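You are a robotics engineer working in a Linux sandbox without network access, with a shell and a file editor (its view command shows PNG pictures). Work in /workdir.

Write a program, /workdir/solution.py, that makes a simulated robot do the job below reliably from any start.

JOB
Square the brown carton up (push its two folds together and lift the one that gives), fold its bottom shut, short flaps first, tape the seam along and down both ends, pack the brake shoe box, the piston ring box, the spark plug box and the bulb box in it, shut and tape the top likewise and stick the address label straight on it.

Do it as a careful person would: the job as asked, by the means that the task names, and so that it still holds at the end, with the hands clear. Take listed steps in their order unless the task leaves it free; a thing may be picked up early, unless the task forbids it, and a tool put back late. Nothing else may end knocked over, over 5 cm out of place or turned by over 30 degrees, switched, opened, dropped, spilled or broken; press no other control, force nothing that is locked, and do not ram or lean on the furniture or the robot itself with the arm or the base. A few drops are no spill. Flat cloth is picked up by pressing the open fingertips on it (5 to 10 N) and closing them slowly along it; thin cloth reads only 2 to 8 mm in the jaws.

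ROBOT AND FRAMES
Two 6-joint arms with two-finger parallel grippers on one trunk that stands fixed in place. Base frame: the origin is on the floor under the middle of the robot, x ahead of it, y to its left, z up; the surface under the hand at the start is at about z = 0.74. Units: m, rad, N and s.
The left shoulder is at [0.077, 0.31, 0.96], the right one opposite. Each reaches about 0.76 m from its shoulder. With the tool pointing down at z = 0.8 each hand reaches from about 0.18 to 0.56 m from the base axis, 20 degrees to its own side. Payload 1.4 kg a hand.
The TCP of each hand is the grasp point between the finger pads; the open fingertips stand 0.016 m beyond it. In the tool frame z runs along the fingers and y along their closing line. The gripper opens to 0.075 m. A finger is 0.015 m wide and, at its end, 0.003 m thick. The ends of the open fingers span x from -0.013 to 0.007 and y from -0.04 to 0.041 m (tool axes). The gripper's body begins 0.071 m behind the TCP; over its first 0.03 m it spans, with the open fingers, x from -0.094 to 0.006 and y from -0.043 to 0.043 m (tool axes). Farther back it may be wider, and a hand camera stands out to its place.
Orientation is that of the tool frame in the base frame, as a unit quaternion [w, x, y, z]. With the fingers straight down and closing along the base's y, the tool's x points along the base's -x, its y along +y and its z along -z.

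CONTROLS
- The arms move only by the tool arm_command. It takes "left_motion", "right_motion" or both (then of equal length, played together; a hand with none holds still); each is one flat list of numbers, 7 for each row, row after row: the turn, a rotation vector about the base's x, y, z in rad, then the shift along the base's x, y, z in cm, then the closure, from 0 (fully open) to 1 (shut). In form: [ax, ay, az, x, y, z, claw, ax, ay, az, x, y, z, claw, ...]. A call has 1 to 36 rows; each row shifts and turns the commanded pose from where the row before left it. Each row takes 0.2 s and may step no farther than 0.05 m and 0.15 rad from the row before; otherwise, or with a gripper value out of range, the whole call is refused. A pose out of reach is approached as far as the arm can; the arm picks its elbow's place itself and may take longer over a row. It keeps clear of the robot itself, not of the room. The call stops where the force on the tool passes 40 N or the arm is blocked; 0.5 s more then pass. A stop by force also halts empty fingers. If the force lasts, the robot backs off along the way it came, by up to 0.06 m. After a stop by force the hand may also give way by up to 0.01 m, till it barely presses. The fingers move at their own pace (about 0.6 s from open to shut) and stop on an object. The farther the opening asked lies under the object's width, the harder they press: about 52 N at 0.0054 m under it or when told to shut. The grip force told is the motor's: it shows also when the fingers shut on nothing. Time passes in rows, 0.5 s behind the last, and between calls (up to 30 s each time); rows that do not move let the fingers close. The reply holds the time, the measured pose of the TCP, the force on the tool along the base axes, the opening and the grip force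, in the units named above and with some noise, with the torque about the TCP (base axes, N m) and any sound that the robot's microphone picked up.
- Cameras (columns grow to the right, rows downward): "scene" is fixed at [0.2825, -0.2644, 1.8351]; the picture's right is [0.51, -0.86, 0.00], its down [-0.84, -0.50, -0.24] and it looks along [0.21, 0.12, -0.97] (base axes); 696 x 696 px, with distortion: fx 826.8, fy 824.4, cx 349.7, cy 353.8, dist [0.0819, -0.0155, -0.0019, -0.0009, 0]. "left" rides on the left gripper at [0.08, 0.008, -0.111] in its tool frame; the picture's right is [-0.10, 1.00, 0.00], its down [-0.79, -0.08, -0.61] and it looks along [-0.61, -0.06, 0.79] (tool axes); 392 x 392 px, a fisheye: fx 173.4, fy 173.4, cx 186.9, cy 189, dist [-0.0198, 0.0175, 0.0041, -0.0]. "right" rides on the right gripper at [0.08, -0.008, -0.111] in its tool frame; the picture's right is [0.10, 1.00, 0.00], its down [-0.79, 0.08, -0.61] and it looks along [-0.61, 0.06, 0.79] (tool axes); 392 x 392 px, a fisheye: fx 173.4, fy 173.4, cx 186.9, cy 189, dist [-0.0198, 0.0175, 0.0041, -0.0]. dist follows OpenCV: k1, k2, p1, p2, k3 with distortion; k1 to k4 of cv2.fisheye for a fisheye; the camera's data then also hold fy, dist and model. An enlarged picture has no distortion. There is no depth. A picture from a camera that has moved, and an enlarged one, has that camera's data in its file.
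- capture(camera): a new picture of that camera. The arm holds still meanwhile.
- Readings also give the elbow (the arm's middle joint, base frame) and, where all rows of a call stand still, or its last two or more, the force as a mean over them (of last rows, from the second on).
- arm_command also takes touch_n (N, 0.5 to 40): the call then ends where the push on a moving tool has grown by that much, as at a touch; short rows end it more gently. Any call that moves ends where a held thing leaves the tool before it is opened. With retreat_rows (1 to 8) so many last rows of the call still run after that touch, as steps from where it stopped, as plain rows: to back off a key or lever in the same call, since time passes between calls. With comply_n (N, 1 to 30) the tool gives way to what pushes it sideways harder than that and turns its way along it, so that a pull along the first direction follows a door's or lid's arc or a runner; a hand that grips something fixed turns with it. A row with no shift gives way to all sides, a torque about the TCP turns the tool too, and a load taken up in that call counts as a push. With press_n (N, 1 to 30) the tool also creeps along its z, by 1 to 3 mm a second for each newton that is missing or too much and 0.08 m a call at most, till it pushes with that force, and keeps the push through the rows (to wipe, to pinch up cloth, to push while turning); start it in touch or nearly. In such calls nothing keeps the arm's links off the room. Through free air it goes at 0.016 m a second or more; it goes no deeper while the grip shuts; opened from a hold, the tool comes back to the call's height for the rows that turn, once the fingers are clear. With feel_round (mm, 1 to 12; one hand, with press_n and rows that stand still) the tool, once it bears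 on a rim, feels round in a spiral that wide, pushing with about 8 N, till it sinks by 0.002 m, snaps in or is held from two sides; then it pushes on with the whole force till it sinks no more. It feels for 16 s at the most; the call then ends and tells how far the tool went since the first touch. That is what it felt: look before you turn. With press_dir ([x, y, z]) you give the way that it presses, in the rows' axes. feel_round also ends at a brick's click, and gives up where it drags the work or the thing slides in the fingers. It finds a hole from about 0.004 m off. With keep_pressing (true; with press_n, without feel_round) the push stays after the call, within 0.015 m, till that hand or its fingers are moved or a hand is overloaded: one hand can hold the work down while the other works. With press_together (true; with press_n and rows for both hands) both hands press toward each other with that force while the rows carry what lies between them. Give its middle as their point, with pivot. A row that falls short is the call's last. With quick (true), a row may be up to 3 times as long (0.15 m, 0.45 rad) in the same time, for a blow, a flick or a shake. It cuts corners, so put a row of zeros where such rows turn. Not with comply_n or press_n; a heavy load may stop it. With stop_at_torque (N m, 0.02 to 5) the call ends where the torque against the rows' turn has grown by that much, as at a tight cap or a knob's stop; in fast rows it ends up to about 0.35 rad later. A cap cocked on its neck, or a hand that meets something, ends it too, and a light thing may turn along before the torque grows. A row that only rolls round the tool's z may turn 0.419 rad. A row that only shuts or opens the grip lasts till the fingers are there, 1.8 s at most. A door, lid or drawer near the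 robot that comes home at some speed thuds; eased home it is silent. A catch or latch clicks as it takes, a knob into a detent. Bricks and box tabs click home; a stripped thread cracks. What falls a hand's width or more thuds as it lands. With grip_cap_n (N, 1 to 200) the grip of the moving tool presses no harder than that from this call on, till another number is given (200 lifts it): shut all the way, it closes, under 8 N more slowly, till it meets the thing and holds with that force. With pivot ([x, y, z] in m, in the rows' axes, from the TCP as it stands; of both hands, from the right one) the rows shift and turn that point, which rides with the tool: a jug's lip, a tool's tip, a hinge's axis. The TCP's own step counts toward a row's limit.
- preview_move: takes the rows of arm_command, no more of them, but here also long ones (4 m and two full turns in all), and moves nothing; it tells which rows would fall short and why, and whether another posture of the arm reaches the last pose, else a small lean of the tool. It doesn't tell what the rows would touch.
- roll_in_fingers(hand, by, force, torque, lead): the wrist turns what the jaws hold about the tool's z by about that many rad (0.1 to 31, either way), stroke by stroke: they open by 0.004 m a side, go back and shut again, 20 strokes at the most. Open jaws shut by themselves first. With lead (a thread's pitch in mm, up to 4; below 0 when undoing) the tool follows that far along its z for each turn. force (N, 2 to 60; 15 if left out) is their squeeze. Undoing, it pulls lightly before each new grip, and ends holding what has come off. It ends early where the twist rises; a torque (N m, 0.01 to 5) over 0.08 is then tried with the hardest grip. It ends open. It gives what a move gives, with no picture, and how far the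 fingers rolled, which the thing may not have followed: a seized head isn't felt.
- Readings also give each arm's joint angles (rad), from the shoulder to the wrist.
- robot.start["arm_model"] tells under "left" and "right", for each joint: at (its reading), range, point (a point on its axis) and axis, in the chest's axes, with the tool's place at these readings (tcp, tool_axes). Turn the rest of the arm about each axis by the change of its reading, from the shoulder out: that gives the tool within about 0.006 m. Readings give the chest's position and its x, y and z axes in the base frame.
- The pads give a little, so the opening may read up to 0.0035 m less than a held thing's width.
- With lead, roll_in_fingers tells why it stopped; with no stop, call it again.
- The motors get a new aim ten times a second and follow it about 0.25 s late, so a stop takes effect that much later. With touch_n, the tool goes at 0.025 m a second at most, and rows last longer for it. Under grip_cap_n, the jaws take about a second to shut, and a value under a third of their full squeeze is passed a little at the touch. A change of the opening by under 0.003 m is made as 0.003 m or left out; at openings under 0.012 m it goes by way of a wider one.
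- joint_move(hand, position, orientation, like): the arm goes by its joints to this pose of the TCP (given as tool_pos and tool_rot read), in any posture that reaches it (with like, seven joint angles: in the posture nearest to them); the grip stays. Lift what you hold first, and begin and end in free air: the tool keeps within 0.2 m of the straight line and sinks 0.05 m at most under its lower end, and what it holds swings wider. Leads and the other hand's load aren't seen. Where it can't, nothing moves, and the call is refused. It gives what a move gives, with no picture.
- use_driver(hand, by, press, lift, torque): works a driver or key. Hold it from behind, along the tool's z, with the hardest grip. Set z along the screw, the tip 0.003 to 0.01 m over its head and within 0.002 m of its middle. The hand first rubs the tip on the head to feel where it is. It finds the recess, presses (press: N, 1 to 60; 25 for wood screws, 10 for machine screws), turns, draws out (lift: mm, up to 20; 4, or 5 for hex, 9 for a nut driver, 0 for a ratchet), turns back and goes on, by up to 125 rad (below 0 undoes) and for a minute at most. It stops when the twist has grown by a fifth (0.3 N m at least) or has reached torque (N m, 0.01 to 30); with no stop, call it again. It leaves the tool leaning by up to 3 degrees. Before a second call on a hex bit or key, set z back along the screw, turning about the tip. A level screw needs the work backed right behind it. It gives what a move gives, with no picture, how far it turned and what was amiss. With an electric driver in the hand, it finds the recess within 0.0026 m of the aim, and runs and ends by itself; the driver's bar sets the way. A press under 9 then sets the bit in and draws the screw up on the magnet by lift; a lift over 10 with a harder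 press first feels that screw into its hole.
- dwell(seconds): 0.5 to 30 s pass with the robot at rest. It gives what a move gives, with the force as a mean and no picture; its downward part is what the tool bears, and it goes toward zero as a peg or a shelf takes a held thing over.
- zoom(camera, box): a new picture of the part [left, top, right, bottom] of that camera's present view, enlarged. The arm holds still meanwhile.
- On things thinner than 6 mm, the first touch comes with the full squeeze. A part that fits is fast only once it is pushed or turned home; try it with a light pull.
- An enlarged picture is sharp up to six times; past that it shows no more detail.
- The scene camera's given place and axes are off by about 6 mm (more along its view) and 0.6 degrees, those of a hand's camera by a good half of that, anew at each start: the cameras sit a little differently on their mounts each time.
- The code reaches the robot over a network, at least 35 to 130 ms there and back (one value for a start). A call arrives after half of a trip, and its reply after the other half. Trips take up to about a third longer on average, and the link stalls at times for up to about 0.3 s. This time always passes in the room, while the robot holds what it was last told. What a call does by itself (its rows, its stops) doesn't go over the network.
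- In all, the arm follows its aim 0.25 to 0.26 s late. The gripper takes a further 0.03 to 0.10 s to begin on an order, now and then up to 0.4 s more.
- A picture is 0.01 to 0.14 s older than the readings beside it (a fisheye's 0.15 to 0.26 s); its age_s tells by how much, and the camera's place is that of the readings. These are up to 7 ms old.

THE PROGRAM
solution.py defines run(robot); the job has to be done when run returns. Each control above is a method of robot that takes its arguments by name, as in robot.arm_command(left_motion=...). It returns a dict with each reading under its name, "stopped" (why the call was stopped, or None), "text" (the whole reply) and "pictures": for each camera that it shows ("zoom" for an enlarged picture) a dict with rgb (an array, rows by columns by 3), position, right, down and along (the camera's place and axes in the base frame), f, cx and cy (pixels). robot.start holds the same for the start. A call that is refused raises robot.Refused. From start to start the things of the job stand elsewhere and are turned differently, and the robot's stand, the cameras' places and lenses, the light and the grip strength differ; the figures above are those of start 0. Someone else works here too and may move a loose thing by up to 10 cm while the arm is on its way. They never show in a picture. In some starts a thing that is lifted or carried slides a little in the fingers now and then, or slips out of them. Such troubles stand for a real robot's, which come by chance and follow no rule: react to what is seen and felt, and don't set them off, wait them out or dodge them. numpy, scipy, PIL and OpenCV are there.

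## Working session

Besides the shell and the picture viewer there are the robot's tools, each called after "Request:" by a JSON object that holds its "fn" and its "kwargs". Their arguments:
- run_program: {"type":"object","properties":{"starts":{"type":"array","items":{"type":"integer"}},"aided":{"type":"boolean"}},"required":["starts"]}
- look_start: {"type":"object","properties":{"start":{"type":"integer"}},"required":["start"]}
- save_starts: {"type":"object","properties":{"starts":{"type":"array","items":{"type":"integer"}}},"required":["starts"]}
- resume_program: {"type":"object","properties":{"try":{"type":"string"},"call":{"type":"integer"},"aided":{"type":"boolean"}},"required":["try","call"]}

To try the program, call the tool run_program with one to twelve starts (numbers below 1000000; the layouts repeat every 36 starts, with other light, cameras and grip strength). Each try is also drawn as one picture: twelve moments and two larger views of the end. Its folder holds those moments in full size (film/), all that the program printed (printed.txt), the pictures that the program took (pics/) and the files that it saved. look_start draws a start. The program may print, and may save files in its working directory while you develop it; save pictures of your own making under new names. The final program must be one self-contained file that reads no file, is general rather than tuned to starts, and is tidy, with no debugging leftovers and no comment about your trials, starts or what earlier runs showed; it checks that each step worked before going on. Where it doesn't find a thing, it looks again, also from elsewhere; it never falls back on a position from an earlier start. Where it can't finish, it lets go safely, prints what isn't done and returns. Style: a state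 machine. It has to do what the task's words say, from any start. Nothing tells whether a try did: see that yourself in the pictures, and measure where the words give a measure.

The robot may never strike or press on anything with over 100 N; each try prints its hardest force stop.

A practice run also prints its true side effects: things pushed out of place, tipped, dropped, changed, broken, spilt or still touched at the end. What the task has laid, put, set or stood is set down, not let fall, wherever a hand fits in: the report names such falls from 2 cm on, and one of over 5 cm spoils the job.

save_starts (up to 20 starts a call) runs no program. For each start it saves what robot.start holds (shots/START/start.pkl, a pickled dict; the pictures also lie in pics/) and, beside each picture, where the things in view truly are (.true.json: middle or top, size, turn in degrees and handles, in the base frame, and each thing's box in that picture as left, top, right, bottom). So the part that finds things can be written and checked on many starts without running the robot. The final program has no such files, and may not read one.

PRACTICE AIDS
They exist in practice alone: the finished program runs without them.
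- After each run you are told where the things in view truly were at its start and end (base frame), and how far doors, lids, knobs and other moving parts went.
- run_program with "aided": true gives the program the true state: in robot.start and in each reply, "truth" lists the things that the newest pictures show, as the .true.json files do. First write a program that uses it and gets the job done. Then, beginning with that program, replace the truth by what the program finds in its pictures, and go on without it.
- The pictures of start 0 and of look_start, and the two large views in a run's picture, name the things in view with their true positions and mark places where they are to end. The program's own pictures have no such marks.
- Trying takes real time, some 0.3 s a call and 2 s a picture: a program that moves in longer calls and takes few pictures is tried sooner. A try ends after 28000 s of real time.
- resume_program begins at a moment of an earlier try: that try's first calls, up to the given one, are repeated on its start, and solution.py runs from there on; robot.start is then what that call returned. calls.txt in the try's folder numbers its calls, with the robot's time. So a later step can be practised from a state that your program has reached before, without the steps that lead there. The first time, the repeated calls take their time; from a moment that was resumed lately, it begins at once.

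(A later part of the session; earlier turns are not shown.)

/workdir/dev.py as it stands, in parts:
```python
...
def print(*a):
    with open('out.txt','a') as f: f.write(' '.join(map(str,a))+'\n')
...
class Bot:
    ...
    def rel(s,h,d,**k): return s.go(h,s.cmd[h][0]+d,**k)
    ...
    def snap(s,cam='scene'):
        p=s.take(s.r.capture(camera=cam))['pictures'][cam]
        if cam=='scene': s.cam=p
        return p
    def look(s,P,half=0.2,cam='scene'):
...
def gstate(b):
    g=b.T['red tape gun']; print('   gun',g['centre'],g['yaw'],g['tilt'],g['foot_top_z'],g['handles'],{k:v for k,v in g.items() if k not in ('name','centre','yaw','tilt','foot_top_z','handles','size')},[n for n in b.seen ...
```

View /workdir/tmp/a.png

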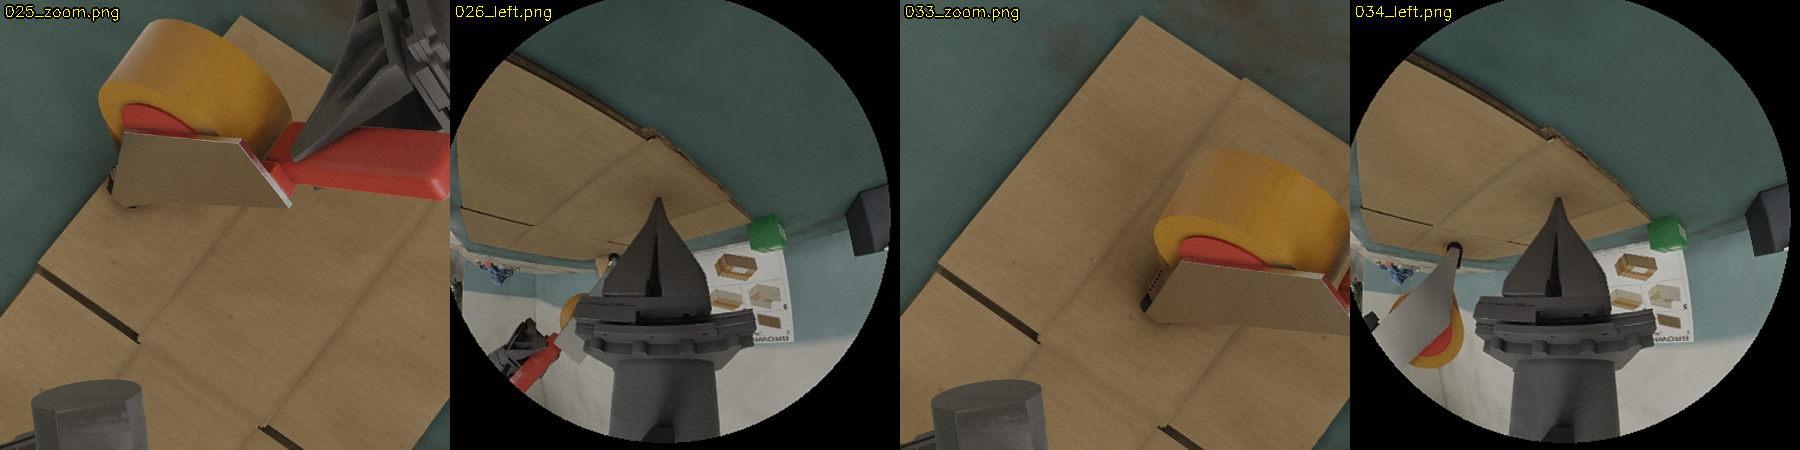

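```bash
cd /workdir; ls; ls runs | tail -20; cat kin.py; cat dev.py
```

```text
dev.py
exp.py
kin.py
last.sh
mk.sh
montage.py
pics
rect.py
runs
s1.py
shots
solution.py
start0
stiff.py
tmp
003_start7
004_start7
005_start7
006_start7
007_start10
008_start10
009_start20
010_start20
011_start20
012_start20
013_start34
014_start20
015_start20
import numpy as np
from scipy.spatial.transform import Rotation as Ro
np.set_printoptions(precision=4,suppress=True,linewidth=170)
X,Y,Z=np.eye(3)
def unit(v):
    v=np.asarray(v,float); return v/np.linalg.norm(v)
def rot(axis,a):
    x,y,z=unit(axis); c,s=np.cos(a),np.sin(a); C=1-c
    return np.array([[c+x*x*C,x*y*C-z*s,x*z*C+y*s],[y*x*C+z*s,c+y*y*C,y*z*C-x*s],[z*x*C-y*s,z*y*C+x*s,c+z*z*C]])
def rv(R): return Ro.from_matrix(R).as_rotvec()
def Rv(v): return Ro.from_rotvec(v).as_matrix()
def q2R(q): return Ro.from_quat([q[1],q[2],q[3],q[0]]).as_matrix()
def R2q(R):
    x,y,z,w=Ro.from_matrix(R).as_quat(); return [float(w),float(x),float(y),float(z)]
def frame(z,x):
    z=unit(z); x=np.asarray(x,float); x=unit(x-z*(x@z)); return np.column_stack([x,np.cross(z,x),z])
DOWN=frame(-Z,-X)
LO=np.array([-2.58309,-1.53589,0.03491,-1.53589,0.03491,-2.05949]); HI=np.array([3.01942,2.05949,3.05433,1.53589,3.10669,2.05949])
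Q0=np.array([0,0,np.pi/2,0,np.pi/2,0])
def model(h):
    s=1 if h=='left' else -1
    P=np.array([[.06,.3*s,.96],[.08,.3*s,.96],[.08,.3*s,1.224],[.325,.3*s,1.284],[.399,.3*s,1.284],[.4343,.3*s,1.284]])
    A=np.array([[0,0,-s],[0,1,0],[0,1,0],[0,1,0],[0,0,s],[-s,0,0]],float)
    return P,A,np.array([.5653,.3*s,1.24]),frame(X,-Z)
MODEL={h:model(h) for h in ('left','right')}
def fk(h,q,full=False):
    P,A,t,R0=MODEL[h]; R=np.eye(3); o=np.zeros(3); ps=[];ax=[]
    for i in range(6):
        p=R@P[i]+o; a=R@A[i]; ps.append(p); ax.append(a)
        r=rot(a,q[i]-Q0[i]); R=r@R; o=p+r@(o-p)
    if full: return R@t+o,R@R0,np.array(ps),np.array(ax)
    return R@t+o,R@R0
def jac(h,q):
    p,R,ps,ax=fk(h,q,True)
    return np.vstack([np.cross(ax,p-ps).T,ax.T])
def ik_all(h,p,R):
    """closed form: the postures (elbow up) that reach the pose"""
    s=1 if h=='left' else -1
    z=R[:,2]; w=np.asarray(p)-0.1663*z-0.044*R[:,0]
    d=w-np.array([.06,.3*s,.96]); out=[]
    az=np.arctan2(d[1],d[0]); e=np.array([np.cos(az),np.sin(az),0]); n=np.cross(Z,e)
    zl=z@n; zp=z-zl*n
    if np.linalg.norm(zp)<1e-6: return out
    l=unit(zp)
    pitch=np.arctan2(-l[2],l@e)
    r4=d@e-0.02-0.074*np.cos(pitch); z4=d[2]+0.074*np.sin(pitch)
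    L1,L2=0.264,np.hypot(.245,.06); D=np.hypot(r4,z4)
    c=(D*D-L1*L1-L2*L2)/(2*L1*L2)
    if abs(c)>1: return out
    g=np.arccos(c); off=np.arctan2(.06,.245)
    q3=g+off; q2=np.arctan2(r4,z4)-np.arctan2(L2*np.sin(g),L1+L2*np.cos(g))
    q4=(pitch-q2-(q3-np.pi/2)+np.pi)%(2*np.pi)-np.pi
    q5=np.pi/2+s*np.arcsin(np.clip(zl,-1,1))
    q=np.array([-s*az,q2,q3,q4,q5,0.])
    _,R1=fk(h,q)
    q[5]=-s*np.arctan2(R[:,0]@R1[:,1],R[:,0]@R1[:,0])
    return [q]
def ik(h,p,R):
    o=ik_all(h,p,R); return o[0] if o else None
def margin(h,p,R):
    q=ik(h,p,R)
    if q is None: return -9
    m=np.minimum(q-LO,HI-q); m[2]=min(m[2],q[2]-0.24-0.1)
    return m.min()
def q6(a): a=list(a); return np.array(a[:2]+a[3:])
def q7(q): q=[float(v) for v in q]; return q[:2]+[0.]+q[2:]
if __name__=='__main__':
    import pickle
    for st in (0,3,7):
        s=pickle.load(open(f'shots/{st}/start.pkl','rb'))
        for h in ('left','right'):
            q=q6(s[h+'_joint angles']); p,R=fk(h,q)
            print(p-s[h+'_tool_pos'],rv(R.T@q2R(s[h+'_tool_rot'])),ik(h,p,R)-q)
from kin import *
import json
H=('left','right')
def print(*a):
    with open('out.txt','a') as f: f.write(' '.join(map(str,a))+'\n')
def slerp(R0,R1,t): return Rv(rv(R1@R0.T)*t)@R0
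def project(pic,P):
    d=np.atleast_2d(P)-pic['position']; x=d@pic['right'];y=d@pic['down'];z=d@pic['along']
    m=pic.get('model'); fy=pic.get('fy',pic['f'])
    if m=='fisheye':
        r=np.hypot(x,y)+1e-12; t=np.arctan2(r,z); k=pic['dist']; td=t*(1+k[0]*t**2+k[1]*t**4+k[2]*t**6+k[3]*t**8); a,b=x/r*td,y/r*td
    else:
        a,b=x/z,y/z
        if m=='radial':
            k1,k2,p1,p2,k3=pic['dist']; r2=a*a+b*b; g=1+k1*r2+k2*r2*r2+k3*r2**3
            a,b=a*g+2*p1*a*b+p2*(r2+2*a*a),b*g+p1*(r2+2*b*b)+2*p2*a*b
    return np.column_stack([pic['cx']+pic['f']*a,pic['cy']+fy*b])
class Bot:
    def __init__(s,robot):
        s.r=robot; s.last=robot.start; s.cmd={}; s.claw={}; s.T={}; s.mem={}; s.cam=robot.start.get('pictures',{}).get('scene')
        s.take(robot.start)
        for h in H:
            s.sync(h); s.claw[h]=0. if s.last[h+'_gripper_width']>0.07 else 1.
        import glob,os
        if s.last['clock']>0:
            for f in sorted(glob.glob('/workdir/runs/*/log.jsonl'))[::-1][:60]:
                es=[e for e in map(json.loads,open(f)) if np.allclose(e['left']['q']+e['right']['q'],list(s.q('left'))+list(s.q('right')),atol=0.0025) and abs(e['t']-s.last['clock'])<0.3]
                if es:
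                    for h in H: s.cmd[h]=(np.array(es[-1][h]['cp']),np.array(es[-1][h]['cR'])); s.claw[h]=es[-1][h].get('c',s.claw[h])
                    s.T={**es[-1].get('T',{}),**s.T}; s.mem=es[-1].get('mem',{})
                    break
            else: print('no log for resume',os.getcwd(),os.path.exists('/workdir/runs'))
    def take(s,r):
        if 'left_tool_pos' in r: s.last=r
        for t in r.get('truth',[]): s.T[t['name'].replace('brown carton ','')]=t
        s.seen=[t['name'].replace('brown carton ','') for t in r.get('truth',[])]
        return r
    def pose(s,h): return np.array(s.last[h+'_tool_pos']),q2R(s.last[h+'_tool_rot'])
    def q(s,h): return q6(s.last[h+'_joint angles'])
    def F(s,h): return np.array(s.last[h+'_force'])
    def sync(s,h): s.cmd[h]=s.pose(h)
    def path(s,v=0.025,w=0.12,hold=0,opts={},quiet=False,**P):
        """P: hand -> list of (p,R,claw), None keeps"""
        n=max(len(x) for x in P.values()); rows={h:[] for h in P}; cur={h:(*s.cmd[h],s.claw[h]) for h in P}; poses={h:[] for h in P}
        for i in range(n):
            tg={};k=1
            for h in P:
                e=list(P[h][min(i,len(P[h])-1)])+[None]*2
                tg[h]=tuple(cur[h][j] if e[j] is None else (np.array(e[j],float) if j<2 else e[j]) for j in range(3))
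                k=max(k,int(np.ceil(np.linalg.norm(tg[h][0]-cur[h][0])/v-1e-6)),int(np.ceil(np.linalg.norm(rv(tg[h][1]@cur[h][1].T))/w-1e-6)))
            for h in P:
                dr=rv(tg[h][1]@cur[h][1].T)/k; dp=(tg[h][0]-cur[h][0])/k
                for j in range(k):
                    rows[h].append([*dr,*(dp*100),tg[h][2]]); poses[h].append((cur[h][0]+dp*(j+1),Rv(dr*(j+1))@cur[h][1]))
                cur[h]=tg[h]
        for h in P:
            rows[h]+=[[0]*6+[cur[h][2]]]*hold; poses[h]+=[cur[h][:2]]*hold
            bad=[i for i,(p,R) in enumerate(poses[h]) if margin(h,p,R)<0]
            if bad: print('  !unreachable',h,len(bad),'of',len(poses[h]),poses[h][bad[0]][0],ik(h,*poses[h][bad[0]]))
        N=len(rows[h])
        for a in range(0,N,36):
            r=s.take(s.r.arm_command(**{h+'_motion':[float(x) for row in rows[h][a:a+36] for x in row] for h in P},**opts))
            short=[k+': '+str(r[k]) for k in r if 'out of reach' in k or 'short' in k]
            for h in P: s.cmd[h]=poses[h][min(N,a+36)-1]; s.claw[h]=rows[h][min(N,a+36)-1][6]
            if not (r['stopped'] or short): s.log(P,opts)
            else:
                print('  STOP',(r['stopped'] or '')[:90],[x[:130] for x in short] or '')
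                for h in P: s.sync(h)
                s.log(P,opts)
                break
        extra=[l for l in r['text'].split('\n') if not l.startswith(('clock','left_','right_','chest','left joints','right joints','stopped in','stops so far')) and 'out of reach' not in l]
        if extra: print('  note',extra)
        if not quiet: s.show(*P)
        return r
    def log(s,P,opts):
        with open('log.jsonl','a') as f:
            f.write(json.dumps(dict(t=s.last['clock'],T=s.T,mem=s.mem,moved=list(P),opts=str(opts),stop=s.last['stopped'],**{h:dict(c=s.claw[h],cp=s.cmd[h][0].tolist(),cR=s.cmd[h][1].tolist(),q=s.q(h).tolist(),F=s.last[h+'_force'],M=s.last[h+'_moment']) for h in H}))+'\n')
    def go(s,h,p=None,R=None,c=None,**k): return s.path(**{h:[(p,R,c)]},**k)
    def rel(s,h,d,**k): return s.go(h,s.cmd[h][0]+d,**k)
    def settle(s,n=2,**T):
        for i in range(n):
            P={}
            for h,(p,R) in T.items():
                pm,Rm=s.pose(h); P[h]=[(s.cmd[h][0]+p-pm,R@Rm.T@s.cmd[h][1])]
            s.path(**P,hold=1,quiet=True)
        print('  settled',[(h[0],np.round((s.pose(h)[0]-T[h][0])*1000).astype(int)) for h in T])
    def grip(s,h,c,n=3,**k): return s.go(h,c=c,hold=n,**k)
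    def jm(s,h,p,R):
        q=ik(h,p,R)
        if margin(h,p,R)<0: print('  !jm unreachable',p,q); return
        r=s.take(s.r.joint_move(hand=h,position=[float(x) for x in p],orientation=R2q(R),like=q7(q)))
        s.cmd[h]=(np.array(p,float),R); 
        if r['stopped']: print('  STOP',r['stopped']); s.sync(h)
        s.log([h],{}); s.show(h); return r
    def show(s,*hs):
        t='%.1f'%s.last['clock']
        for h in hs:
            p,R=s.pose(h)
            t+=' | %s %s e%s r%s F%s w%.1f'%(h[0],np.round(p,3),np.round((p-s.cmd[h][0])*1000).astype(int),np.round(np.degrees(rv(R@s.cmd[h][1].T))).astype(int),np.round(s.F(h)).astype(int),s.last[h+'_gripper_width']*1000)
        print(t)
    def state(s):
        c=s.T.get('brown carton',{})
        print('   carton',c.get('centre'),c.get('yaw'),c.get('tilt'),'' if 'brown carton' in s.seen else '(old)',' '.join('%s=%d%s'%(''.join(w[0] for w in n.split()),t['now'],'' if n in s.seen else '?') for n,t in sorted(s.T.items()) if 'now' in t))
    def snap(s,cam='scene'):
        p=s.take(s.r.capture(camera=cam))['pictures'][cam]
        if cam=='scene': s.cam=p
        return p
    def look(s,P,half=0.2,cam='scene'):
        if cam=='scene':
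            if s.cam is None: s.snap()
            c=s.cam
        else:
            p,R=s.pose(cam); sg=1 if cam=='left' else -1
            c=dict(position=p+R@[.08,.008*sg,-.111],right=R@[-.1*sg,1,0],down=R@[-.79,-.08*sg,-.61],along=R@[-.61,-.06*sg,.79],f=173.4,cx=190,cy=190,model='fisheye',dist=[0,0,0,0])
        u,v=project(c,P)[0]; W=696 if cam=='scene' else 392
        a=min(W/2,half*c['f']/np.linalg.norm(np.array(P)-c['position'])); u=np.clip(u,a,W-a); v=np.clip(v,a,W-a)
        return s.take(s.r.zoom(camera=cam,box=[int(u-a),int(v-a),int(u+a),int(v+a)]))['pictures']['zoom']
def guard(f):
    def run(robot):
        import traceback
        try: f(Bot(robot))
        except Exception: print(traceback.format_exc()[-600:])
    return run
def tool(az,tilt,roll=0.):
    """pointing down, leaned outward by tilt toward azimuth az, rolled about its z (degrees)"""
    az,tilt,roll=np.radians([az,tilt,roll])
    return rot(Z,az)@rot(Y,-tilt)@DOWN@rot(Z,roll)

def tip(P,R): return np.asarray(P)-0.016*R[:,2]+0.002*R[:,0]
def carton(b):
    c=b.T['brown carton']; a=np.radians(c['yaw']); u=np.array([np.cos(a),np.sin(a),0]); w=np.cross(Z,u)
    O=np.array(c['centre']); O[2]=0.74
    return O,u,w

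KJ=np.array([80,80,80,14,13,10.])
def ff(h,p,R,f,at=None):
    """the command that holds pose p,R while the tool pushes with f"""
    q=ik(h,p,R)
    if q is None: print('  !ff no ik',h,p); return (p,R)
    J=jac(h,q); f=np.asarray(f,float); r=0.016*R[:,2] if at is None else at
    return fk(h,q+J.T@np.r_[f,np.cross(r,f)]/KJ)
GRASP=np.array([-0.056,-0.0175,-0.002]); ROLLER=np.array([0.142,-0.052,0.0]); BETA=45
def gun_frame(g):
    a=np.radians(g['yaw']); return np.array(g['centre']),rot(Z,a)
def gun_tool(P,pull,lean=0.,beta=None):
    """tool pose that has the roller's centre at P; lean>0 tips the gun toward the pull"""
    pull=unit(pull); ax=np.cross(pull,Z); r=rot(-ax,np.radians(lean)); xp=r@pull; zp=r@Z; c,s=np.cos(np.radians(48)),np.sin(np.radians(48))
    G=np.column_stack([-c*xp-s*zp,-s*xp+c*zp,-ax])
    return np.asarray(P)+G@(GRASP-ROLLER),G@tool(0,BETA if beta is None else beta)
def pick_gun(b):
    b.jm('right',[0.4,-0.5,0.9],tool(-30,20)); G,RG=gun_frame(b.T['red tape gun']); p=G+RG@GRASP; R=RG@tool(0,BETA)
    b.go('right',p+0.05*Z,R,0,hold=1,quiet=True); b.settle(right=(p+0.05*Z,R))
    b.rel('right',-0.05*Z,v=0.015,hold=1,quiet=True); b.settle(1,right=(p,R)); b.grip('right',1)
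def azv(a): return np.array([np.cos(np.radians(a)),np.sin(np.radians(a)),0])
def gstate(b):
    g=b.T['red tape gun']; print('   gun',g['centre'],g['yaw'],g['tilt'],g['foot_top_z'],g['handles'],{k:v for k,v in g.items() if k not in ('name','centre','yaw','tilt','foot_top_z','handles','size')},[n for n in b.seen if 'tape' in n])
```

```bash
cd /workdir; cat exp.py; cat runs/015_start20/calls.txt; cat mk.sh last.sh montage.py rect.py
```

```text
from dev import *
@guard
def run(b):
    R=tool(-30,30); b.grip('left',1,0,quiet=True)
    b.jm('left',[0.45,-0.07,0.85],R); b.go('left',[0.45,-0.07,0.742],hold=1)
    pick_gun(b)
    b.go('right',[0.42,-0.55,0.88],v=0.012,hold=2); gstate(b)
    p,R=gun_tool([0.56,-0.32,0.84],-X)
    b.go('right',p,R,v=0.02,hold=2); gstate(b); b.settle(right=(p,R)); gstate(b)
    for i in range(5):
        b.rel('right',-0.02*Z,v=0.01,hold=1); gstate(b)
    b.look([0.5,-0.3,0.78],0.15); b.snap('left')
    for i in range(5):
        b.rel('right',-0.025*X,v=0.008,hold=1); gstate(b)
    b.look([0.5,-0.3,0.78],0.15); b.snap('left')
1 1.2 s arm_command
2 2.3 s joint_move
3 4.1 s arm_command
4 5.4 s joint_move
5 7.8 s arm_command
6 8.8 s arm_command
7 9.8 s arm_command
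8 11.4 s arm_command
9 12.4 s arm_command
10 14.2 s arm_command
11 17.6 s arm_command
12 21.9 s arm_command
13 23.1 s arm_command
14 24.1 s arm_command
15 25.3 s arm_command
16 26.5 s arm_command
17 27.7 s arm_command
18 28.9 s arm_command
19 30.1 s arm_command
20 30.2 s zoom
21 30.4 s capture
22 32.0 s arm_command
23 33.6 s arm_command
24 35.2 s arm_command
25 36.8 s arm_command
26 38.4 s arm_command
27 38.5 s zoom
28 38.6 s capture
#!/bin/bash
# concatenates the given modules into solution.py
python3 - "$@" <<'P'
import sys,re
out=[]
for f in sys.argv[1:]:
    s=open(f).read()
    s=s.split("if __name__=='__main__':")[0]
    s=re.sub(r'^from (kin|lib|dev|vis) import \*\n','',s,flags=re.M)
    out.append(s)
src='import json,time\n'+'\n'.join(out)
compile(src,'solution.py','exec')
open('solution.py','w').write(src)
P
#!/bin/bash
# prints the newest run's log and makes a montage of its pictures: last.sh cols size
cd /workdir; d=$(ls -dt runs/* | head -1); echo $d $(tail -1 $d/calls.txt); grep -v "^ *$" $d/out.txt | tail -n ${3:-60} | cut -c1-260
f=$(ls $d/pics/*.png | grep -v '/000_'); [ -n "$f" ] && python3 montage.py ${1:-3} ${2:-500} tmp/a.png $f; true
import sys,cv2,numpy as np
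def montage(files,cols,size,out,labels=None):
    ims=[]
    for i,f in enumerate(files):
        im=cv2.imread(f) if isinstance(f,str) else f
        h,w=im.shape[:2]
        s=size/max(h,w)
        im=cv2.resize(im,(int(round(w*s)),int(round(h*s))),interpolation=cv2.INTER_AREA if s<1 else cv2.INTER_CUBIC)
        c=np.zeros((size,size,3),np.uint8); c[:im.shape[0],:im.shape[1]]=im[:size,:size]
        lab=labels[i] if labels else (f.split('/')[-1] if isinstance(f,str) else str(i))
        cv2.putText(c,lab,(4,16),0,0.5,(0,0,0),3); cv2.putText(c,lab,(4,16),0,0.5,(0,255,255),1)
        ims.append(c)
    while len(ims)%cols: ims.append(np.zeros_like(ims[0]))
    cv2.imwrite(out,np.vstack([np.hstack(ims[i:i+cols]) for i in range(0,len(ims),cols)]))
if __name__=='__main__':
    montage(sys.argv[4:],int(sys.argv[1]),int(sys.argv[2]),sys.argv[3])
import json,cv2,numpy as np
from dev import project
def load(f):
    c=json.load(open(f.replace('.png','.json'))); c={k:(np.array(v) if isinstance(v,list) else v) for k,v in c.items()}; c['bgr']=cv2.imread(f); return c
def rect(c,O,ex,ey,xr,yr,res=0.0005,grid=0.01):
    xs=np.arange(xr[0],xr[1],res); ys=np.arange(yr[1],yr[0],-res); Xg,Yg=np.meshgrid(xs,ys)
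    P=np.array(O)+Xg.reshape(-1,1)*np.array(ex)+Yg.reshape(-1,1)*np.array(ey); uv=project(c,P).astype(np.float32)
    im=cv2.remap(c['bgr'],uv[:,0].reshape(Xg.shape),uv[:,1].reshape(Xg.shape),cv2.INTER_CUBIC)
    if grid:
        o=im.copy()
        for k in range(-100,100):
            x=int(round((k*grid-xr[0])/res)); y=int(round((yr[1]-k*grid)/res)); col=(255,255,255) if k%5 else (0,255,255)
            cv2.line(o,(x,0),(x,o.shape[0]),col,1); cv2.line(o,(0,y),(o.shape[1],y),col,1)
            if k%5==0: cv2.putText(im,'%d'%round(k*grid*1000),(x+2,12),0,0.45,(0,255,255),1); cv2.putText(im,'%d'%round(k*grid*1000),(2,y-2),0,0.45,(0,255,255),1)
        im=cv2.addWeighted(im,0.8,o,0.2,0)
    return im
```

View /workdir/start0/pics/000_scene.png

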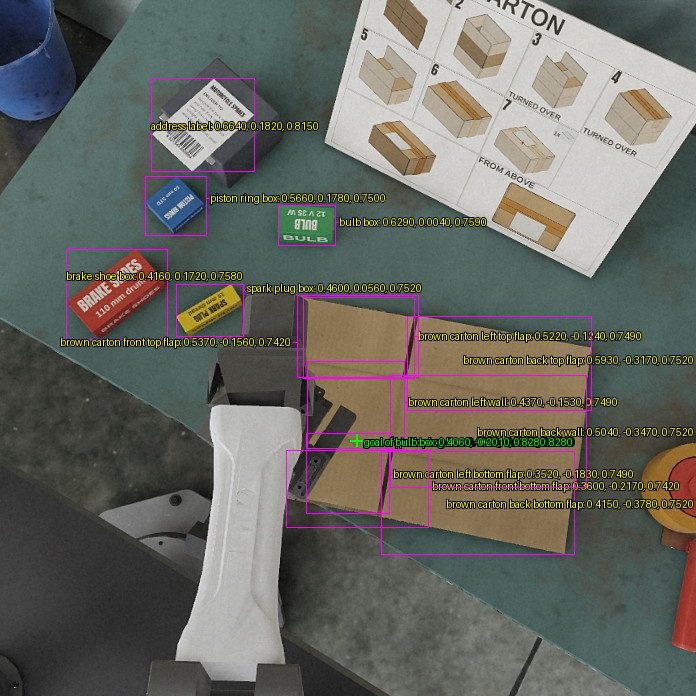

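```bash
cd /workdir; ls runs/015_start20 runs/015_start20/* tmp; cat runs/015_start20/out.txt | cut -c1-250
```

```text
runs/015_start20/calls.txt
runs/015_start20/film.png
runs/015_start20/log.jsonl
runs/015_start20/out.txt
runs/015_start20/printed.txt
runs/015_start20/solution.py

runs/015_start20:
calls.txt
film
film.png
log.jsonl
out.txt
pics
printed.txt
solution.py

runs/015_start20/film:
00_0s.png
01_5s.png
02_5s.png
03_11s.png
04_18s.png
05_18s.png
06_23s.png
07_23s.png
08_29s.png
09_35s.png
10_35s.png
11_39s.png

runs/015_start20/pics:
000_left.json
000_left.png
000_right.json
000_right.png
000_scene.json
000_scene.png
025_zoom.json
025_zoom.png
026_left.json
026_left.png
033_zoom.json
033_zoom.png
034_left.json
034_left.png

tmp:
a.png
b.png
m0.png
m1.png
m2.png
2.3 | l [ 0.426 -0.058  0.837] e[-24  12 -13] r[2 6 1] F[-6  5 -2] w0.0
4.1 | l [ 0.45  -0.078  0.764] e[ 0 -8 21] r[-2  0  0] F[-1  0  4] w0.0
5.4 | r [ 0.397 -0.501  0.909] e[-3 -1  9] r[ 0  0 -2] F[ 1 -1  2] w75.0
  settled [('r', array([1, 0, 0]))]
  settled [('r', array([ 2, -3,  2]))]
14.2 | r [ 0.434 -0.624  0.77 ] e[ 6 -4 14] r[ 0 -1  0] F[ 0 -1  4] w21.7
17.6 | r [ 0.408 -0.551  0.855] e[-12  -1 -25] r[ 1  4 -1] F[ 3 -4 -5] w21.7
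   gun [0.457, -0.529, 0.851] 10.0 5 [0.807, 0.894] [[0.368, -0.562, 0.859]] {} ['red tape gun']
21.9 | r [ 0.448 -0.327  0.978] e[ -5  -9 -33] r[-3  7 -1] F[ 3 -4 -4] w21.7
   gun [0.491, -0.33, 0.938] -5.0 85 [0.777, 1.099] [[0.419, -0.327, 1.001]] {} ['red tape gun']
  settled [('r', array([2, 1, 1]))]
   gun [0.502, -0.318, 0.978] 0.0 88 [0.825, 1.131] [[0.423, -0.318, 1.031]] {} ['red tape gun']
25.3 | r [ 0.452 -0.316  1.001] e[ -2  -7 -22] r[-3  7 -2] F[ 1 -1 -2] w21.7
   gun [0.499, -0.316, 0.968] 0.0 89 [0.815, 1.121] [[0.42, -0.317, 1.022]] {} ['red tape gun']
26.5 | r [ 0.45  -0.315  0.986] e[ -4  -7 -17] r[-4  6 -2] F[-1 -1 -2] w21.7
   gun [0.498, -0.315, 0.954] 0.0 88 [0.802, 1.107] [[0.418, -0.316, 1.007]] {} ['red tape gun']
27.7 | r [ 0.45  -0.315  0.966] e[ -3  -7 -17] r[-3  6 -2] F[ 1 -1 -2] w21.7
   gun [0.498, -0.315, 0.934] 0.0 88 [0.781, 1.086] [[0.419, -0.316, 0.986]] {} ['red tape gun']
28.9 | r [ 0.45  -0.315  0.946] e[ -3  -7 -17] r[-3  6 -2] F[ 1 -1 -2] w21.7
   gun [0.498, -0.315, 0.914] 0.0 88 [0.761, 1.066] [[0.419, -0.316, 0.966]] {} ['red tape gun']
30.1 | r [ 0.451 -0.315  0.929] e[ -3  -7 -14] r[-3  5 -2] F[ 0 -1 -1] w21.7
   gun [0.5, -0.314, 0.898] 1.0 88 [0.747, 1.049] [[0.42, -0.316, 0.95]] {} ['red tape gun']
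32.0 | r [ 0.432 -0.311  0.924] e[  3  -2 -19] r[-2  3 -1] F[ 4 -2 -3] w21.7
   gun [0.482, -0.305, 0.895] 4.0 90 [0.748, 1.043] [[0.4, -0.311, 0.943]] {} ['red tape gun']
33.6 | r [ 0.407 -0.312  0.925] e[  4  -3 -18] r[-2  2  0] F[ 3 -2 -4] w21.7
   gun [0.457, -0.306, 0.896] 4.0 89 [0.748, 1.043] [[0.374, -0.312, 0.943]] {} ['red tape gun']
35.2 | r [ 0.382 -0.312  0.926] e[  3  -4 -17] r[-3  3  0] F[ 3 -2 -4] w21.7
   gun [0.431, -0.307, 0.896] 4.0 89 [0.748, 1.044] [[0.349, -0.313, 0.944]] {} ['red tape gun']
36.8 | r [ 0.356 -0.312  0.926] e[  2  -4 -17] r[-3  2  0] F[ 4 -2 -4] w21.7
   gun [0.404, -0.307, 0.896] 4.0 89 [0.748, 1.044] [[0.322, -0.313, 0.943]] {} ['red tape gun']
38.4 | r [ 0.329 -0.311  0.928] e[  0  -3 -16] r[-2  3  0] F[ 2 -2 -5] w21.7
   gun [0.377, -0.305, 0.896] 5.0 89 [0.748, 1.044] [[0.295, -0.313, 0.944]] {} ['red tape gun']
```

```bash
cd /workdir; python3 montage.py 2 600 tmp/a.png runs/015_start20/pics/025_zoom.png runs/015_start20/pics/026_left.png runs/015_start20/film/11_39s.png runs/015_start20/film/05_18s.png
```

```text
(no output)
```

View /workdir/tmp/a.png

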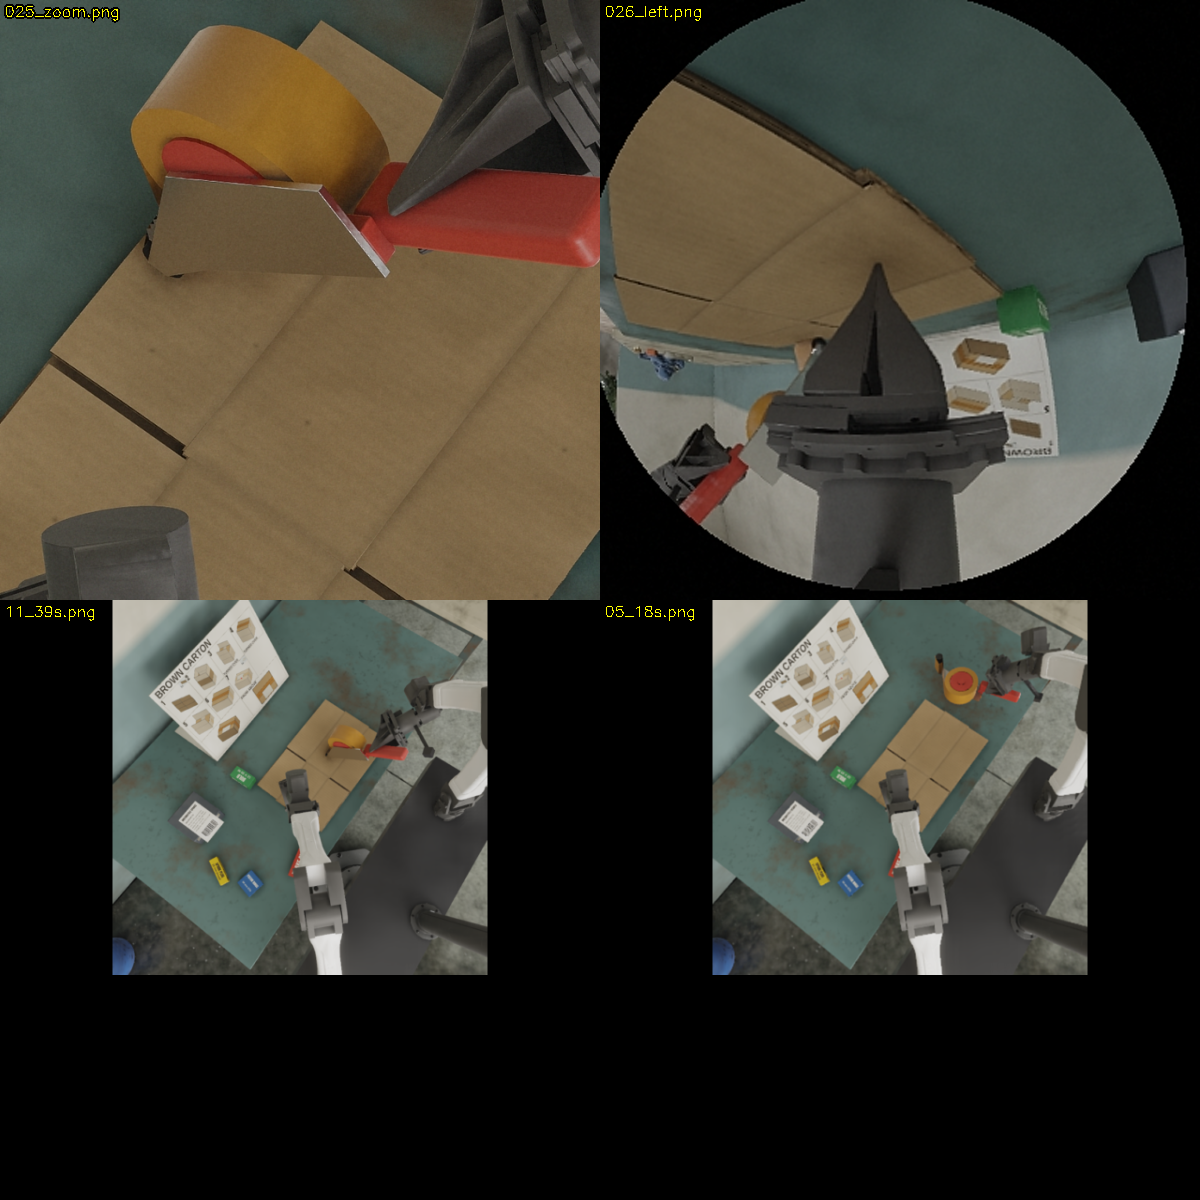

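```bash
cd /workdir; cat > exp.py <<'E'
from dev import *
@guard
def run(b):
    for i in range(3):
        b.rel('right',-0.02*Z,v=0.01,hold=1); gstate(b)
    b.look([0.55,-0.3,0.78],0.12)
    for i in range(5):
        b.rel('right',-0.025*X,v=0.008,hold=1); gstate(b)
    b.look([0.52,-0.3,0.78],0.15); b.snap('left')
    b.rel('right',0.1*Z,v=0.01,hold=1); gstate(b)
    b.look([0.52,-0.3,0.78],0.15); b.snap('left')
    print(b.seen)
E
./mk.sh kin.py dev.py exp.py
```

```text
(no output)
```

Request:
{"fn": "resume_program", "kwargs": {"try": "015_start20", "call": 19, "aided": true}}

```text
start 20: the program ran to its end; ended at 45 s after 15 calls; force stops 0; side effects: spares carton left is still touched; spares gun is still touched; picture: runs/016_start20/film.png
truly, at the start (base frame, m): brown carton middle [0.45, -0.165, 0.742], turned -90.0 degrees; brake shoe box middle [0.313, 0.063, 0.758], turned -77.0 degrees; brown carton inside top [0.405, -0.165, 0.828], turned -90.0 degrees; piston ring box middle [0.407, 0.212, 0.75], turned 168.0 degrees; spark plug box middle [0.509, 0.239, 0.752], turned 155.0 degrees; bulb box middle [0.638, -0.043, 0.759], turned 2.0 degrees; address label middle [0.635, 0.15, 0.815], turned -90.0 degrees; brown carton front bottom flap middle [0.356, -0.165, 0.742], turned to 0.0 degrees (shut 90.0, open 0.0); brown carton left bottom flap middle [0.36, -0.13, 0.749], turned to 0.0 degrees (shut 90.0, open 0.0); brown carton left wall middle [0.45, -0.13, 0.749], turned to 2.0 degrees (shut 90.0, open 0.0); brown carton back bottom flap middle [0.356, -0.335, 0.752], turned to 0.0 degrees (shut 90.0, open 0.0); brown carton back wall middle [0.45, -0.335, 0.752], turned to 178.0 degrees (shut 90.0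, open 0.0); brown carton left top flap middle [0.54, -0.13, 0.749], turned to 0.0 degrees (shut 90.0, open 0.0); brown carton front top flap middle [0.544, -0.165, 0.742], turned to 0.0 degrees (shut 90.0, open 0.0); brown carton back top flap middle [0.544, -0.335, 0.752], turned to 0.0 degrees (shut 90.0, open 0.0); label feeder middle [0.661, 0.15, 0.777], turned -90.0 degrees
truly, at the end (base frame, m): brown carton middle [0.409, -0.155, 0.742], turned -122.0 degrees; brake shoe box middle [0.313, 0.065, 0.758], turned -76.0 degrees; brown carton inside top [0.371, -0.131, 0.828], turned -122.0 degrees; piston ring box middle [0.407, 0.212, 0.75], turned 168.0 degrees; spark plug box middle [0.509, 0.239, 0.752], turned 155.0 degrees; bulb box middle [0.638, -0.043, 0.759], turned 2.0 degrees; address label middle [0.635, 0.15, 0.815], turned -90.0 degrees; brown carton left wall middle [0.428, -0.125, 0.749], turned to 2.0 degrees (shut 90.0, open 0.0); red tape gun middle [0.368, -0.305, 0.929], turned 4.0 degrees; brown carton left bottom flap middle [0.351, -0.078, 0.749], turned to 0.0 degrees (shut 90.0, open 0.0); brown carton left top flap middle [0.504, -0.172, 0.749], turned to 0.0 degrees (shut 90.0, open 0.0); brown carton front bottom flap middle [0.329, -0.105, 0.742], turned to 0.1 degrees (shut 90.0, open 0.0); brown carton front top flap middle [0.489, -0.204, 0.742], turned to 0.0 degrees (shut 90.0, open 0.0); brown carton back wall middle [0.32, -0.299, 0.752], turned to 178.0 degrees (shut 90.0, open 0.0); brown carton back bottom flap middle [0.24, -0.25, 0.752], turned to 0.0 degrees (shut 90.0, open 0.0); brown carton back top flap middle [0.399, -0.349, 0.751], turned to 0.4 degrees (shut 90.0, open 0.0)
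truly, parts that move: brown carton front bottom flap turns from 90 (shut) to 0 (open) degrees: 0 at the start, 0 to 0.1 on the way, 0.1 at the end; brown carton left bottom flap turns from 90 (shut) to 0 (open) degrees: 0 at the start, 0 to 0 on the way, 0 at the end; brown carton left wall turns from 90 (shut) to 0 (open) degrees: 2 at the start, 2 to 2 on the way, 2 at the end; brown carton back bottom flap turns from 90 (shut) to 0 (open) degrees: 0 at the start, 0 to 0 on the way, 0 at the end; brown carton back wall turns from 90 (shut) to 0 (open) degrees: 178 at the start, 178 to 178 on the way, 178 at the end; brown carton left top flap turns from 90 (shut) to 0 (open) degrees: 0 at the start, 0 to 0 on the way, 0 at the end; brown carton front top flap turns from 90 (shut) to 0 (open) degrees: 0 at the start, 0 to 0 on the way, 0 at the end; brown carton back top flap turns from 90 (shut) to 0 (open) degrees: 0 at the start, 0 to 0.5 on the way, 0.4 at the end
```

```bash
cd /workdir; ./last.sh 3 500
```

```text
runs/016_start20 34 45.4 s capture
31.4 | r [ 0.455 -0.315  0.921] e[ 2 -6 -2] r[-2  2 -1] F[ 1 -1  1] w21.7
   gun [0.506, -0.312, 0.894] 2.0 89 [0.748, 1.04] [[0.423, -0.316, 0.94]] {} ['red tape gun']
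32.5 | r [ 0.461 -0.316  0.907] e[ 7 -7  4] r[-2 -2 -1] F[ 2 -2  0] w21.7
   gun [0.513, -0.312, 0.884] 3.0 89 [0.743, 1.024] [[0.427, -0.317, 0.924]] {} ['red tape gun']
33.8 | r [ 0.461 -0.315  0.895] e[ 7 -7 12] r[-1 -3  0] F[ 0 -1  2] w21.7
   gun [0.513, -0.31, 0.874] 4.0 90 [0.735, 1.012] [[0.427, -0.316, 0.912]] {} ['red tape gun']
35.6 | r [ 0.446 -0.315  0.886] e[18 -6  2] r[-3 -7  1] F[ 8 -2 -1] w21.7
   gun [0.501, -0.307, 0.868] 5.0 88 [0.736, 1.0] [[0.412, -0.315, 0.9]] {} ['red tape gun']
37.2 | r [ 0.425 -0.32   0.883] e[ 21 -12   0] r[-4 -8  1] F[ 6 -2 -2] w21.7
   gun [0.48, -0.314, 0.867] 3.0 86 [0.736, 0.997] [[0.39, -0.32, 0.897]] {} ['red tape gun']
38.8 | r [ 0.402 -0.324  0.883] e[ 23 -15   0] r[-5 -9  0] F[ 6 -3 -2] w21.7
   gun [0.457, -0.32, 0.866] 2.0 84 [0.737, 0.996] [[0.366, -0.325, 0.895]] {} ['red tape gun']
40.5 | r [ 0.378 -0.328  0.881] e[ 25 -19  -2] r[ -6 -10   0] F[ 7 -3 -2] w21.7
   gun [0.433, -0.325, 0.865] 1.0 83 [0.737, 0.993] [[0.342, -0.329, 0.892]] {} ['red tape gun']
42.0 | r [ 0.354 -0.33   0.881] e[ 25 -21  -2] r[ -7 -11   0] F[ 7 -3 -2] w21.7
   gun [0.408, -0.328, 0.865] 0.0 82 [0.738, 0.992] [[0.317, -0.331, 0.891]] {} ['red tape gun']
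45.1 | r [ 0.322 -0.309  0.962] e[ -7   0 -22] r[-1  4  0] F[-1  0 -6] w21.7
   gun [0.369, -0.305, 0.929] 4.0 89 [0.781, 1.078] [[0.287, -0.311, 0.978]] {} ['red tape gun']
['brown carton', 'brake shoe box', 'inside', 'piston ring box', 'spark plug box', 'bulb box', 'address label', 'left wall', 'red tape gun', 'left bottom flap', 'left top flap', 'front bottom flap', 'front top flap', 'back wall', 'back bottom flap', 'back top f
```

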